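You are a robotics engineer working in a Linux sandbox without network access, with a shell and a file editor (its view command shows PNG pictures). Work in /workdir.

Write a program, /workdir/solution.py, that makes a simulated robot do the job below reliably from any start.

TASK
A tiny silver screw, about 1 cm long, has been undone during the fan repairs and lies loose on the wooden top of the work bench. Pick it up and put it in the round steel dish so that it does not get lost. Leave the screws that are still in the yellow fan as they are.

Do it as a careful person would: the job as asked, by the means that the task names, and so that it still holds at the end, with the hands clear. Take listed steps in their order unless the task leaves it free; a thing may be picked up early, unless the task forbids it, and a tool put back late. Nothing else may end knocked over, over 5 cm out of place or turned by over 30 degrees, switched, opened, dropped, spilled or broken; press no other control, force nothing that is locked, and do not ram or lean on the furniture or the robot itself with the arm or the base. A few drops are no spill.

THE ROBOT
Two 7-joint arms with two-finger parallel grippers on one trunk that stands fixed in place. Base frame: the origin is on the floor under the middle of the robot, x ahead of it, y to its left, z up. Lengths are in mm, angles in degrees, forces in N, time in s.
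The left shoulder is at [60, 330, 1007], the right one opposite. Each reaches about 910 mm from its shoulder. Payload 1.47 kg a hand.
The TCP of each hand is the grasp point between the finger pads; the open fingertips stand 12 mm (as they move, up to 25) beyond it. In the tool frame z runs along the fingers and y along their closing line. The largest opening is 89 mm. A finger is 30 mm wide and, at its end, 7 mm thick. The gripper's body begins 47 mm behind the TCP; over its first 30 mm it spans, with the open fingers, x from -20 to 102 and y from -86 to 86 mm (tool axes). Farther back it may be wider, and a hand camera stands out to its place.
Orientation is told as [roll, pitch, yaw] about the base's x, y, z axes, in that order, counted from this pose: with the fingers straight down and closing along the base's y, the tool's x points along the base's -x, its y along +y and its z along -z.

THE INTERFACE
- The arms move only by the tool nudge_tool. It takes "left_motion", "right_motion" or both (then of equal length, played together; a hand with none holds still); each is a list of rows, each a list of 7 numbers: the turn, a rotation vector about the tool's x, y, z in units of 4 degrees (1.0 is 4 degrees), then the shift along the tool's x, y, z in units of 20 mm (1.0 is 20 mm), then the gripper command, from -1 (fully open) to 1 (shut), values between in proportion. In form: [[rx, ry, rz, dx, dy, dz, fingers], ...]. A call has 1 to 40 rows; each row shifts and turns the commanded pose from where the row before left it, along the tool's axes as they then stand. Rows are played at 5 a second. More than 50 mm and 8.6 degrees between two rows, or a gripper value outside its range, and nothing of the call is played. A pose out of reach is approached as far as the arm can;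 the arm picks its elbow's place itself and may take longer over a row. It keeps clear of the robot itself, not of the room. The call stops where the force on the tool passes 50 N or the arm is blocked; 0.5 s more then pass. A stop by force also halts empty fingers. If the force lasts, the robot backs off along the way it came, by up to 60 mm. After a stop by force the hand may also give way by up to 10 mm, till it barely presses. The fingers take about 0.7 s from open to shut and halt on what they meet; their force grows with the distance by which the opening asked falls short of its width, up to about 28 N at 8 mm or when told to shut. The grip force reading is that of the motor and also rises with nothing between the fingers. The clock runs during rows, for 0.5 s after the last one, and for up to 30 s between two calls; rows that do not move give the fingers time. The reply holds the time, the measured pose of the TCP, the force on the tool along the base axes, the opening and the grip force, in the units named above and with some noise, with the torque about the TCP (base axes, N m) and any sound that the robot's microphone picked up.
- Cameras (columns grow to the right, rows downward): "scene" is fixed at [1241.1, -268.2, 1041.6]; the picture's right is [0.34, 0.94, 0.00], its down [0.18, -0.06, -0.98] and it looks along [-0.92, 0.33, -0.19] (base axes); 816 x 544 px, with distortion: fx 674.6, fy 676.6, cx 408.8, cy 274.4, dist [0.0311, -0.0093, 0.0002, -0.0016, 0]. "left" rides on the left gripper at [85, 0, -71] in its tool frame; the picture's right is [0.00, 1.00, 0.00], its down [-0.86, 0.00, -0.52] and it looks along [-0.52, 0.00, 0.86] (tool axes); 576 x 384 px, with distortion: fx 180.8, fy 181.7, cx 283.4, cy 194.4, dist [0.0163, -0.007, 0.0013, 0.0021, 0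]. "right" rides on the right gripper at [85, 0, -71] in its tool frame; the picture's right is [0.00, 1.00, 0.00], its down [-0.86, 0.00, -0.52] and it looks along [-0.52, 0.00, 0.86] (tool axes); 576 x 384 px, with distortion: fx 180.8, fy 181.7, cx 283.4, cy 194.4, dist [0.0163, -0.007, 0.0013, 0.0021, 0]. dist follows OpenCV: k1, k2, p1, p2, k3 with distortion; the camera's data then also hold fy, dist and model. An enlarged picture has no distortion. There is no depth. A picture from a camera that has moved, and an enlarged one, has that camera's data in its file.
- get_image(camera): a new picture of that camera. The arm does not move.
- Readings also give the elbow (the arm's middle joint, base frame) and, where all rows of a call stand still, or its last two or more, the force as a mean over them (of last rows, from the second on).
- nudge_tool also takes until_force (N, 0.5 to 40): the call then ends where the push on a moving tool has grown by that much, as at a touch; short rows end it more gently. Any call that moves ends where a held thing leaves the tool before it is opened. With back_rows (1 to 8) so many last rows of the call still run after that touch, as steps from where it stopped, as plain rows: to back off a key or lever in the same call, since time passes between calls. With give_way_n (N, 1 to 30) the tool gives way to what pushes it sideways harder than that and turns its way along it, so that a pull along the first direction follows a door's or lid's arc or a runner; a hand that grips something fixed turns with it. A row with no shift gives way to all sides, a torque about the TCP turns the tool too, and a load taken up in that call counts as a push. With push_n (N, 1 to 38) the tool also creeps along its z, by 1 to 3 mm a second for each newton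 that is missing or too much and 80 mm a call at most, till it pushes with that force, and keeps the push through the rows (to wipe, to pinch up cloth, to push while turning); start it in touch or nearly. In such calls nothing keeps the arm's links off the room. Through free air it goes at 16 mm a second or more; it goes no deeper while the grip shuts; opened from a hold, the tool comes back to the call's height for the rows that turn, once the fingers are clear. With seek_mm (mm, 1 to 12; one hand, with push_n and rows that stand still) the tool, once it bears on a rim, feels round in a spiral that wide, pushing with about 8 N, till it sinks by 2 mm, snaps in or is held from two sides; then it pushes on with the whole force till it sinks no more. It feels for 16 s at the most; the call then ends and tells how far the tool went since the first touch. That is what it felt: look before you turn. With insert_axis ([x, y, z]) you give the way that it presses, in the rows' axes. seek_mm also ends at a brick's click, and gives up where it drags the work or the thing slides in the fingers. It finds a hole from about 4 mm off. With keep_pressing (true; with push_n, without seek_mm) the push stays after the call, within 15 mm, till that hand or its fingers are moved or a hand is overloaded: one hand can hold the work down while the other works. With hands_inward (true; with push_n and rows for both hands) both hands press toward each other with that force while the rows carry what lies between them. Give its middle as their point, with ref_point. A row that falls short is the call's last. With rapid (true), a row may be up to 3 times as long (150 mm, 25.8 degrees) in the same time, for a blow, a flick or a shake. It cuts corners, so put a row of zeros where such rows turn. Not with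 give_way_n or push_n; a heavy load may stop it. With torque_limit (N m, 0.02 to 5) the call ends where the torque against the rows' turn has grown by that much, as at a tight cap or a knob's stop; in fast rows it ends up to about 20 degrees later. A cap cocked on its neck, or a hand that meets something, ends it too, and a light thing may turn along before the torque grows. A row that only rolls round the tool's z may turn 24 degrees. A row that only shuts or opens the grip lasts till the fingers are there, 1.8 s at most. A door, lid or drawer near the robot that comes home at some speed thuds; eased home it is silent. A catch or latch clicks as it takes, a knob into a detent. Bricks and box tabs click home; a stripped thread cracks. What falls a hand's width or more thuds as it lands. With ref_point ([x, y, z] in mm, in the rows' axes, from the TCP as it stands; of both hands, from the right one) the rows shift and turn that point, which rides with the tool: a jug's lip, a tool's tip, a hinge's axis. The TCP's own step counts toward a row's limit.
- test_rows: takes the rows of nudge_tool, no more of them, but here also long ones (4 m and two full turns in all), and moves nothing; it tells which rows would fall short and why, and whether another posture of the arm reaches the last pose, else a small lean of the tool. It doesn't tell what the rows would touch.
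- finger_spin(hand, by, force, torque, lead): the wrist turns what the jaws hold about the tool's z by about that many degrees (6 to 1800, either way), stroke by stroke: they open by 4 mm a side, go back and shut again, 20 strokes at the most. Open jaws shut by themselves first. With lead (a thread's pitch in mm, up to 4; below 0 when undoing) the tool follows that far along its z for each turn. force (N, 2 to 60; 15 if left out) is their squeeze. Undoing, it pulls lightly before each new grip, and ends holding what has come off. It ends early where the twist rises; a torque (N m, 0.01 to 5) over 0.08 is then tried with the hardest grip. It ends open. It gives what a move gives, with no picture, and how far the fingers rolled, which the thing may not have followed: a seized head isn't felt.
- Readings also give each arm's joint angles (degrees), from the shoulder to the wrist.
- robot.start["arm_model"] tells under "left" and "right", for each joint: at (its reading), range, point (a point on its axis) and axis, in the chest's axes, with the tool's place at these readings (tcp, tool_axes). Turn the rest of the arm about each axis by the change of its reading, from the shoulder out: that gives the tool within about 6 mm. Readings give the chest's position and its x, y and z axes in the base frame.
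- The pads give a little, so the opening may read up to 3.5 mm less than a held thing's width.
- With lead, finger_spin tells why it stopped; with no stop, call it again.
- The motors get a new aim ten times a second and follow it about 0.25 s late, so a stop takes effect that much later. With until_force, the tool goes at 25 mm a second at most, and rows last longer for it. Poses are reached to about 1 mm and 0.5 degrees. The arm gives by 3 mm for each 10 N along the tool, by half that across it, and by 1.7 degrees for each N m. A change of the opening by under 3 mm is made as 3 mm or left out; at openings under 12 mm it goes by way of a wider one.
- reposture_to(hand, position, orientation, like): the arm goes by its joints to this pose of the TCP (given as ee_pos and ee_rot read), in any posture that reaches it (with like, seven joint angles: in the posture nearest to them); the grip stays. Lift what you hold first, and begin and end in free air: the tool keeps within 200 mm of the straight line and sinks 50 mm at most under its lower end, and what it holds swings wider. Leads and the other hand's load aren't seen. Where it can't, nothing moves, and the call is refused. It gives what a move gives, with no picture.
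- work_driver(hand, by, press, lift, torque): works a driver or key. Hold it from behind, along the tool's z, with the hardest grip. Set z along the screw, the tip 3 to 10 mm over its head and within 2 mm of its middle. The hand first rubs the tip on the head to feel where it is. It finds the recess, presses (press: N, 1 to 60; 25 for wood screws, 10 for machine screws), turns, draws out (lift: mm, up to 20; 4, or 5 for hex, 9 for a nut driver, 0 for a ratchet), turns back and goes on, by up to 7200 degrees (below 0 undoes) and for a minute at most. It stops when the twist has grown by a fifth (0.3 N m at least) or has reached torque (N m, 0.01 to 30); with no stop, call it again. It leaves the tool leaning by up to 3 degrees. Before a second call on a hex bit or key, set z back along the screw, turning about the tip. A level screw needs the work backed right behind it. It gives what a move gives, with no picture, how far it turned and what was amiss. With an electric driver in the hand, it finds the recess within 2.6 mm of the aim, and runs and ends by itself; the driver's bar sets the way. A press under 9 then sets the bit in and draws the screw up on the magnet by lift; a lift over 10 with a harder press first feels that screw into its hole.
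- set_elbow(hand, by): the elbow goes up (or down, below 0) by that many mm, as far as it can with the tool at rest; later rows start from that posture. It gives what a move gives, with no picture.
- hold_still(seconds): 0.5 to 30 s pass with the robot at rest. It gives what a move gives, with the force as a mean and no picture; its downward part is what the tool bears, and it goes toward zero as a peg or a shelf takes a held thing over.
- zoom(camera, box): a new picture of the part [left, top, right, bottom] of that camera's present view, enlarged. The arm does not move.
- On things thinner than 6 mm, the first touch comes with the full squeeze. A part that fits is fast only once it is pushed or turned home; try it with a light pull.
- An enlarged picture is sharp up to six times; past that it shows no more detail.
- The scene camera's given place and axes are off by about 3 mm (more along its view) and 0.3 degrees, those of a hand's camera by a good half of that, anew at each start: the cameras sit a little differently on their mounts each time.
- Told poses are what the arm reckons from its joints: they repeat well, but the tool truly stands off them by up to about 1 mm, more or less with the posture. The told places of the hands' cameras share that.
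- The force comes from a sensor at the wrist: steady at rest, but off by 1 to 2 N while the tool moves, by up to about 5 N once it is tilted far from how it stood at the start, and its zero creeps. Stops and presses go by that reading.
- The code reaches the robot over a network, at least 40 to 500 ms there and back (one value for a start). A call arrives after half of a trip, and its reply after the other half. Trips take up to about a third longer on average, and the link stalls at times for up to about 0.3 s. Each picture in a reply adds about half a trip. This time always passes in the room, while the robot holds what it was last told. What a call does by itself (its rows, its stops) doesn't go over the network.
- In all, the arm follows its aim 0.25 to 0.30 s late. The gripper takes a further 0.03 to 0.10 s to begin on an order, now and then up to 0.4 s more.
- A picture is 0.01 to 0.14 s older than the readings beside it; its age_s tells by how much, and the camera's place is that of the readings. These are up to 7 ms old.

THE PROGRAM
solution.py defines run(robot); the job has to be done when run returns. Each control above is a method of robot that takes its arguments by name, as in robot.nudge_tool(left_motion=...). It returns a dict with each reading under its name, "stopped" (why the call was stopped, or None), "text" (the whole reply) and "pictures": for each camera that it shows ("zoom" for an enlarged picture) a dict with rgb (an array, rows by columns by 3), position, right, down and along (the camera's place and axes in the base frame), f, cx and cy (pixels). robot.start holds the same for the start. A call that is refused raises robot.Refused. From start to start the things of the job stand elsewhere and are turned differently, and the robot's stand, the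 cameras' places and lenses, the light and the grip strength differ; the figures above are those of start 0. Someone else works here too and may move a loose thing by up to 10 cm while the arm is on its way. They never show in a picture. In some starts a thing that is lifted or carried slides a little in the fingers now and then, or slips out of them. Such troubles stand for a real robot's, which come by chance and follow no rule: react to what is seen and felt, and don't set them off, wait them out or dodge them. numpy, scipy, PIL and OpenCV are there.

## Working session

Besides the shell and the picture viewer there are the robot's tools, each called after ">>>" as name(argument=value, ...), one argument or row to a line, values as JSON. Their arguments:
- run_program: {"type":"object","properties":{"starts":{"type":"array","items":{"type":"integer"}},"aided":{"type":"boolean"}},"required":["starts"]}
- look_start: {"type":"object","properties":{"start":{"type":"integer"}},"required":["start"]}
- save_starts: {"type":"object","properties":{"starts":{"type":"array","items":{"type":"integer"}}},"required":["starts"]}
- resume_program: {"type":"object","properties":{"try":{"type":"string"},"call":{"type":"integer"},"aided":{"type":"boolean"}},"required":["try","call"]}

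Start 0 reads:
time: 0.0
left_ee_pos: [422.9, 187.9, 1023.0]
left_ee_rot: [0.0, 0.0, 0.0]
left_force: [0.0, 0.0, 0.0]
left_torque: [0.0, 0.0, 0.0]
left_grip_width: 88.8
left_grasp_force: 0.1
left_joint angles: [72.5, -24.6, -43.2, 124.6, -17.2, 74.6, -143.2]
left_elbow: [68.0, 424.1, 1288.9]
right_ee_pos: [432.6, -164.5, 1040.1]
right_ee_rot: [-0.1, -0.1, 0.1]
right_force: [0.0, 0.0, 0.0]
right_torque: [0.0, 0.0, 0.0]
right_grip_width: 88.8
right_grasp_force: 0.0
right_joint angles: [66.0, -17.8, -36.6, 119.2, -10.9, 75.5, -146.5]
right_elbow: [69.0, -387.9, 1299.0]
chest position: [0.1, -0.0, 1006.7]
chest axes: [[1.0, 0.0001, 0.0], [-0.0001, 1.0, 0.0], [0.0, 0.0, 1.0]]
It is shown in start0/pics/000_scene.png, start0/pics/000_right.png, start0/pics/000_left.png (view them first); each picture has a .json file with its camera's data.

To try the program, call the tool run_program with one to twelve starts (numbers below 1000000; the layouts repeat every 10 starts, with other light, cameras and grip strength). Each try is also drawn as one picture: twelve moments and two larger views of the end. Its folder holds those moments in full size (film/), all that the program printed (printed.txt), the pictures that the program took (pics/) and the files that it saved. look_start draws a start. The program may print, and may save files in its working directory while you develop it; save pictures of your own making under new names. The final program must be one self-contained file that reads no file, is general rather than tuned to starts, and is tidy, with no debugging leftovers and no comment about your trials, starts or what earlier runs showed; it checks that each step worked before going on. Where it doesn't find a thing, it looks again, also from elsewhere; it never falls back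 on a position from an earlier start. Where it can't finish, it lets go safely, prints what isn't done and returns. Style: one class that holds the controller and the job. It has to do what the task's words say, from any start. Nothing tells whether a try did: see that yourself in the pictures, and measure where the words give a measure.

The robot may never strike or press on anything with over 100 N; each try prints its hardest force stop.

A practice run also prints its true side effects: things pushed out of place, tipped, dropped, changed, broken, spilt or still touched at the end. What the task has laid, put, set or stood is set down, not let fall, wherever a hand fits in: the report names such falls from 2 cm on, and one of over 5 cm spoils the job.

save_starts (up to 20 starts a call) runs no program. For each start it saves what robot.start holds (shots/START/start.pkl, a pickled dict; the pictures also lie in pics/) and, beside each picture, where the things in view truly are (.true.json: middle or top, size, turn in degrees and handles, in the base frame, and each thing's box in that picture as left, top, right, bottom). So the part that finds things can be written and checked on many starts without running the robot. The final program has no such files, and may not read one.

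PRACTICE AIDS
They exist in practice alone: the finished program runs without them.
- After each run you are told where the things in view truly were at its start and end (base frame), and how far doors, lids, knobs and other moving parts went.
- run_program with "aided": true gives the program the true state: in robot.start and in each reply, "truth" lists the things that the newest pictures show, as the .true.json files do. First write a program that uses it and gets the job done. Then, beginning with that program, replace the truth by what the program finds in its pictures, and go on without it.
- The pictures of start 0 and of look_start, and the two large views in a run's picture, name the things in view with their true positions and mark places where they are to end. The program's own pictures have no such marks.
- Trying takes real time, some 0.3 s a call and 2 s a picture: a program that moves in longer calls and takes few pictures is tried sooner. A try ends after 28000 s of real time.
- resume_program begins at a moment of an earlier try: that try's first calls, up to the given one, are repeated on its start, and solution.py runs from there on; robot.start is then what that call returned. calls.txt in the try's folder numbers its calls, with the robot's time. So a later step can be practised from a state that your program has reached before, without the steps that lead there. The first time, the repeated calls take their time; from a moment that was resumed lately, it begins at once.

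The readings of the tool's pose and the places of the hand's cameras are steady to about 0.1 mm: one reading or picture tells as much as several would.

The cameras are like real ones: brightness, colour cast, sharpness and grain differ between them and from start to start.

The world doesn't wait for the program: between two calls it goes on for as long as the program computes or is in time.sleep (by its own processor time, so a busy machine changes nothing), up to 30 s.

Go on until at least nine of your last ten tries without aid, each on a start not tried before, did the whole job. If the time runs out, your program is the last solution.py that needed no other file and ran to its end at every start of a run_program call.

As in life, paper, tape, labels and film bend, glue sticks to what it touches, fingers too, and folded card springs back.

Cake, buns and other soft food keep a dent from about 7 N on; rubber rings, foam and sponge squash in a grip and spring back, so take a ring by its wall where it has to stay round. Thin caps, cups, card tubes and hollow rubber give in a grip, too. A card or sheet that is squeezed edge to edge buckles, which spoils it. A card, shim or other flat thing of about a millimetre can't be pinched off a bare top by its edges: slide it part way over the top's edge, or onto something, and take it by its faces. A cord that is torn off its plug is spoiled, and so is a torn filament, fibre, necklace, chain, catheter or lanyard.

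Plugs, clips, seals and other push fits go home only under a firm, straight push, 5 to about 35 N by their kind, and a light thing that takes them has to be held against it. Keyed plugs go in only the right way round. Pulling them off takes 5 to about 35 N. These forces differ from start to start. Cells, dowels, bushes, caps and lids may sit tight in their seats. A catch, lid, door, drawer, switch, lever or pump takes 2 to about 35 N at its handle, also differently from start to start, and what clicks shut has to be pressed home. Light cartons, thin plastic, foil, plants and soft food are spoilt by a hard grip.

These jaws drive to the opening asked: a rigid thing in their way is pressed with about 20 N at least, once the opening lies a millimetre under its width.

```bash
cd /workdir; ls -laR . | head -50; cat start0/pics/*.json
```

```text
.:
total 16
drwxr-xr-x  4 agent agent 4096 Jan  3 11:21 .
drwxr-xr-x 22 root  root  4096 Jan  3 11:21 ..
drwxr-xr-x  2 agent agent 4096 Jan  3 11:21 pics
drwxr-xr-x  3 agent agent 4096 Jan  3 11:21 start0

./pics:
total 8
drwxr-xr-x 2 agent agent 4096 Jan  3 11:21 .
drwxr-xr-x 4 agent agent 4096 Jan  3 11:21 ..

./start0:
total 12
drwxr-xr-x 3 agent agent 4096 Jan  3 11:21 .
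drwxr-xr-x 4 agent agent 4096 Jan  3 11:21 ..
drwxr-xr-x 2 agent agent 4096 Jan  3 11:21 pics

./start0/pics:
total 1240
drwxr-xr-x 2 agent agent   4096 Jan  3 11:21 .
drwxr-xr-x 3 agent agent   4096 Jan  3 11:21 ..
-rw-r--r-- 1 agent agent    272 Jan  1  1970 000_left.json
-rw-r--r-- 1 agent agent 322159 Jan  1  1970 000_left.png
-rw-r--r-- 1 agent agent    271 Jan  1  1970 000_right.json
-rw-r--r-- 1 agent agent 288697 Jan  1  1970 000_right.png
-rw-r--r-- 1 agent agent    275 Jan  1  1970 000_scene.json
-rw-r--r-- 1 agent agent 633202 Jan  1  1970 000_scene.png
{"position": [337.4, 187.7, 1093.5], "right": [-0.0011, 1.0, -0.0016], "down": [0.8559, 0.0018, 0.5172], "along": [0.5172, -0.0009, -0.8559], "f": 180.8, "cx": 283.4, "cy": 194.4, "fy": 181.7, "dist": [0.0163, -0.007, 0.0013, 0.0021, 0], "model": "radial", "age_s": 0.089}{"position": [348.1, -163.7, 1111.4], "right": [-0.0016, 1.0, -0.0024], "down": [0.8554, 0.0027, 0.518], "along": [0.518, -0.0012, -0.8554], "f": 180.8, "cx": 283.4, "cy": 194.4, "fy": 181.7, "dist": [0.0163, -0.007, 0.0013, 0.0021, 0], "model": "radial", "age_s": 0.106}{"position": [1241.1, -268.2, 1041.6], "right": [0.3374, 0.9414, 0.0], "down": [0.1804, -0.0646, -0.9815], "along": [-0.9239, 0.3311, -0.1916], "f": 674.6, "cx": 408.8, "cy": 274.4, "fy": 676.6, "dist": [0.0311, -0.0093, 0.0002, -0.0016, 0], "model": "radial", "age_s": 0.08}
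```

View /workdir/start0/pics/000_scene.png

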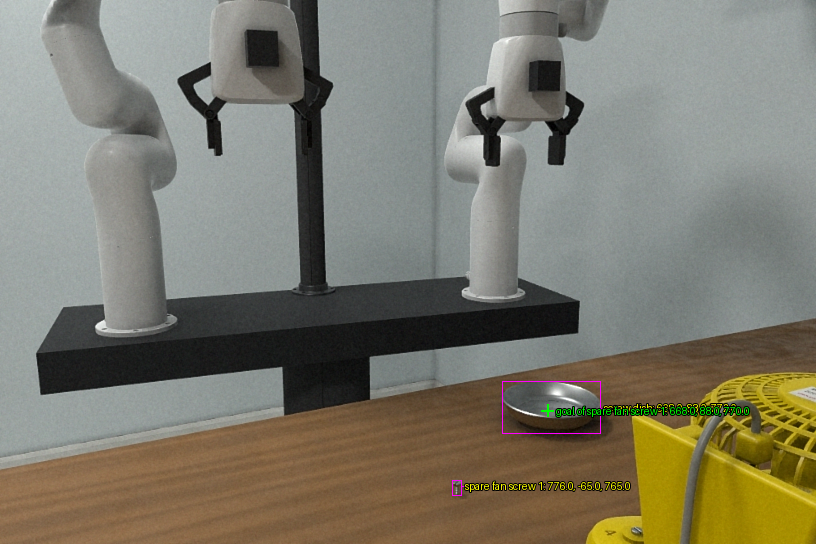

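View /workdir/start0/pics/000_right.png

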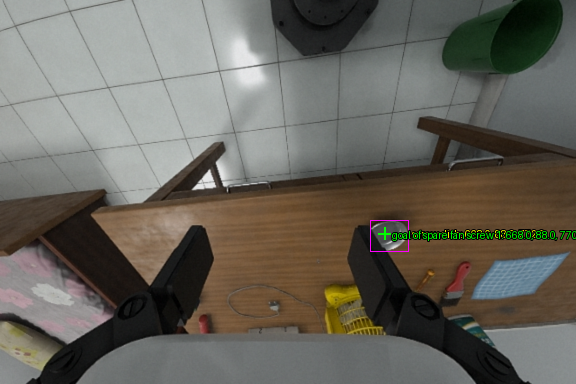

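View /workdir/start0/pics/000_left.png

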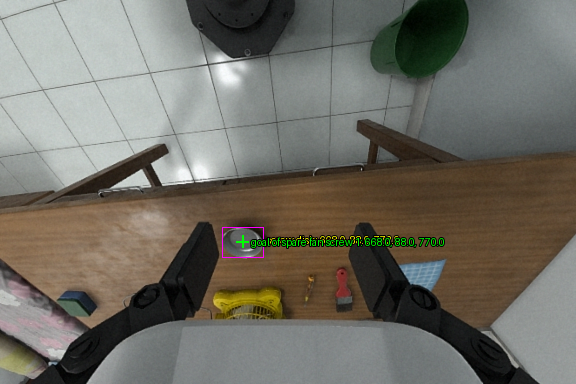

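>>> save_starts(
  starts=[0,1,2,3,4,5,6,7,8,9,10,11,12,13,14,15,16,17,18,19],
)

```text
shots/0: start.pkl, pics/000_scene.true.json, pics/000_right.true.json, pics/000_left.true.json
shots/1: start.pkl, pics/000_scene.true.json, pics/000_right.true.json, pics/000_left.true.json
shots/2: start.pkl, pics/000_scene.true.json, pics/000_right.true.json, pics/000_left.true.json
shots/3: start.pkl, pics/000_scene.true.json, pics/000_right.true.json, pics/000_left.true.json
shots/4: start.pkl, pics/000_scene.true.json, pics/000_right.true.json, pics/000_left.true.json
shots/5: start.pkl, pics/000_scene.true.json, pics/000_right.true.json, pics/000_left.true.json
shots/6: start.pkl, pics/000_scene.true.json, pics/000_right.true.json, pics/000_left.true.json
shots/7: start.pkl, pics/000_scene.true.json, pics/000_right.true.json, pics/000_left.true.json
shots/8: start.pkl, pics/000_scene.true.json, pics/000_right.true.json, pics/000_left.true.json
shots/9: start.pkl, pics/000_scene.true.json, pics/000_right.true.json, pics/000_left.true.json
shots/10: start.pkl, pics/000_scene.true.json, pics/000_right.true.json, pics/000_left.true.json
shots/11: start.pkl, pics/000_scene.true.json, pics/000_right.true.json, pics/000_left.true.json
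shots/12: start.pkl, pics/000_scene.true.json, pics/000_right.true.json, pics/000_left.true.json
shots/13: start.pkl, pics/000_scene.true.json, pics/000_right.true.json, pics/000_left.true.json
shots/14: start.pkl, pics/000_scene.true.json, pics/000_right.true.json, pics/000_left.true.json
shots/15: start.pkl, pics/000_scene.true.json, pics/000_right.true.json, pics/000_left.true.json
shots/16: start.pkl, pics/000_scene.true.json, pics/000_right.true.json, pics/000_left.true.json
shots/17: start.pkl, pics/000_scene.true.json, pics/000_right.true.json, pics/000_left.true.json
shots/18: start.pkl, pics/000_scene.true.json, pics/000_right.true.json, pics/000_left.true.json
shots/19: start.pkl, pics/000_scene.true.json, pics/000_right.true.json, pics/000_left.true.json
```

```bash
cd /workdir; ls -R shots/0; cat shots/0/pics/*.true.json; python3 -c "
import pickle
s=pickle.load(open('shots/0/start.pkl','rb'))
for k,v in s.items():
    if k=='pictures':
        for c,p in v.items(): print(c,{a:(b if a!='rgb' else b.shape) for a,b in p.items()})
    else: print(k,repr(v))
"; nproc; python3 -V; pip list 2>/dev/null
```

```text
shots/0:
pics
start.pkl

shots/0/pics:
000_left.json
000_left.png
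000_left.true.json
000_right.json
000_right.png
000_right.true.json
000_scene.json
000_scene.png
000_scene.true.json
{"time_s": 0.0, "things": [{"name": "spare fan screw 1", "centre": [776.0, -65.0, 765.0], "size": [7.0, 7.0, 11.0], "yaw": 127.0, "tilt": 0, "foot_top_z": [760.0, 771.0]}, {"name": "screw dish", "centre": [668.0, 88.0, 772.0], "size": [100.0, 98.0, 24.0], "yaw": 23.0, "tilt": 0, "foot_top_z": [760.0, 783.0], "box": [222, 227, 263, 257]}]}{"time_s": 0.0, "things": [{"name": "spare fan screw 1", "centre": [776.0, -65.0, 765.0], "size": [7.0, 7.0, 11.0], "yaw": 127.0, "tilt": 0, "foot_top_z": [760.0, 771.0]}, {"name": "screw dish", "centre": [668.0, 88.0, 772.0], "size": [100.0, 98.0, 24.0], "yaw": 23.0, "tilt": 0, "foot_top_z": [760.0, 783.0], "box": [370, 220, 408, 251]}]}{"time_s": 0.0, "things": [{"name": "spare fan screw 1", "centre": [776.0, -65.0, 765.0], "size": [7.0, 7.0, 11.0], "yaw": 127.0, "tilt": 0, "foot_top_z": [760.0, 771.0], "box": [452, 480, 461, 495]}, {"name": "screw dish", "centre": [668.0, 88.0, 772.0], "size": [100.0, 98.0, 24.0], "yaw": 23.0, "tilt": 0, "foot_top_z": [760.0, 783.0], "box": [502, 381, 600, 433]}]}stopped None
text 'time: 0.0\nleft_ee_pos: [422.9, 187.9, 1023.0]\nleft_ee_rot: [0.0, 0.0, 0.0]\nleft_force: [0.0, 0.0, 0.0]\nleft_torque: [0.0, 0.0, 0.0]\nleft_grip_width: 88.8\nleft_grasp_force: 0.1\nleft_joint angles: [72.5, -24.6, -43.2, 124.6, -17.2, 74.6, -143.2]\nleft_elbow: [68.0, 424.1, 1288.9]\nright_ee_pos: [432.6, -164.5, 1040.1]\nright_ee_rot: [-0.1, -0.1, 0.1]\nright_force: [0.0, 0.0, 0.0]\nright_torque: [0.0, 0.0, 0.0]\nright_grip_width: 88.8\nright_grasp_force: 0.0\nright_joint angles: [66.0, -17.8, -36.6, 119.2, -10.9, 75.5, -146.5]\nright_elbow: [69.0, -387.9, 1299.0]\nchest position: [0.1, -0.0, 1006.7]\nchest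 axes: [[1.0, 0.0001, 0.0], [-0.0001, 1.0, 0.0], [0.0, 0.0, 1.0]]'
time 0.0
left_ee_pos [422.9, 187.9, 1023.0]
left_ee_rot [0.0, 0.0, 0.0]
left_force [0.0, 0.0, 0.0]
left_torque [0.0, 0.0, 0.0]
left_grip_width 88.8
left_grasp_force 0.1
left_joint angles [72.5, -24.6, -43.2, 124.6, -17.2, 74.6, -143.2]
left_elbow [68.0, 424.1, 1288.9]
right_ee_pos [432.6, -164.5, 1040.1]
right_ee_rot [-0.1, -0.1, 0.1]
right_force [0.0, 0.0, 0.0]
right_torque [0.0, 0.0, 0.0]
right_grip_width 88.8
right_grasp_force 0.0
right_joint angles [66.0, -17.8, -36.6, 119.2, -10.9, 75.5, -146.5]
right_elbow [69.0, -387.9, 1299.0]
chest position [0.1, -0.0, 1006.7]
chest axes [[1.0, 0.0001, 0.0], [-0.0001, 1.0, 0.0], [0.0, 0.0, 1.0]]
scene {'position': array([1241.1, -268.2, 1041.6]), 'right': array([0.3374, 0.9414, 0.    ]), 'down': array([ 0.1804, -0.0646, -0.9815]), 'along': array([-0.9239,  0.3311, -0.1916]), 'f': 674.6, 'cx': 408.8, 'cy': 274.4, 'fy': 676.6, 'dist': array([ 0.0311, -0.0093,  0.0002, -0.0016,  0.    ]), 'model': 'radial', 'age_s': 0.08, 'rgb': (544, 816, 3)}
right {'position': array([ 348.1, -163.7, 1111.4]), 'right': array([-0.0016,  1.    , -0.0024]), 'down': array([0.8554, 0.0027, 0.518 ]), 'along': array([ 0.518 , -0.0012, -0.8554]), 'f': 180.8, 'cx': 283.4, 'cy': 194.4, 'fy': 181.7, 'dist': array([ 0.0163, -0.007 ,  0.0013,  0.0021,  0.    ]), 'model': 'radial', 'age_s': 0.106, 'rgb': (384, 576, 3)}
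left {'position': array([ 337.4,  187.7, 1093.5]), 'right': array([-0.0011,  1.    , -0.0016]), 'down': array([0.8559, 0.0018, 0.5172]), 'along': array([ 0.5172, -0.0009, -0.8559]), 'f': 180.8, 'cx': 283.4, 'cy': 194.4, 'fy': 181.7, 'dist': array([ 0.0163, -0.007 ,  0.0013,  0.0021,  0.    ]), 'model': 'radial', 'age_s': 0.089, 'rgb': (384, 576, 3)}
arm_model {'left': {'at': [72.48, -24.63, -43.19, 124.56, -17.21, 74.62, -143.25], 'range': [[-175.0, 175.0], [-116.0, 118.0], [-175.0, 175.0], [-3.0, 181.0], [-175.0, 175.0], [-95.0, 178.0], [-175.0, 175.0]], 'point': [[60.0, 330.0, 0.0], [60.0, 330.0, 0.0], [23.2, 446.5, 266.3], [68.0, 424.1, 282.3], [362.2, 233.3, 262.8], [362.2, 233.3, 262.8], [423.1, 187.9, 165.8]], 'axis': [[0.0, 0.0, -1.0], [0.9536, 0.301, 0.0], [0.1255, -0.3975, -0.909], [0.5081, 0.8127, -0.2853], [-0.7729, 0.5764, 0.2653], [0.5978, 0.8016, 0.0], [0.0001, -0.0001, 1.0]], 'slides': [False, False, False, False, False, False, False], 'tcp': [423.1, 187.9, 16.0], 'tool_axes': [[-1.0, -0.0007, 0.0001], [-0.0007, 1.0, 0.0001], [-0.0001, 0.0001, -1.0]]}, 'right': {'at': [66.04, -17.76, -36.58, 119.16, -10.9, 75.51, -146.51], 'range': [[-175.0, 175.0], [-116.0, 118.0], [-175.0, 175.0], [-3.0, 181.0], [-175.0, 175.0], [-95.0, 178.0], [-175.0, 175.0]], 'point': [[60.0, -330.0, 0.0], [60.0, -330.0, 0.0], [23.7, -411.7, 279.0], [68.6, -387.7, 291.9], [369.0, -206.2, 279.9], [369.0, -206.2, 279.9], [432.4, -164.3, 183.0]], 'axis': [[0.0, 0.0, 1.0], [-0.9138, 0.4062, 0.0], [-0.1239, -0.2788, 0.9523], [-0.5033, 0.8448, 0.1818], [0.8072, 0.5347, -0.2501], [-0.5525, 0.8335, -0.0013], [0.0009, -0.001, -1.0]], 'slides': [False, False, False, False, False, False, False], 'tcp': [432.5, -164.4, 33.2], 'tool_axes': [[-1.0, -0.0009, -0.0009], [-0.0009, 1.0, -0.001], [0.0009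, -0.001, -1.0]]}}
2
Python 3.13.15
```

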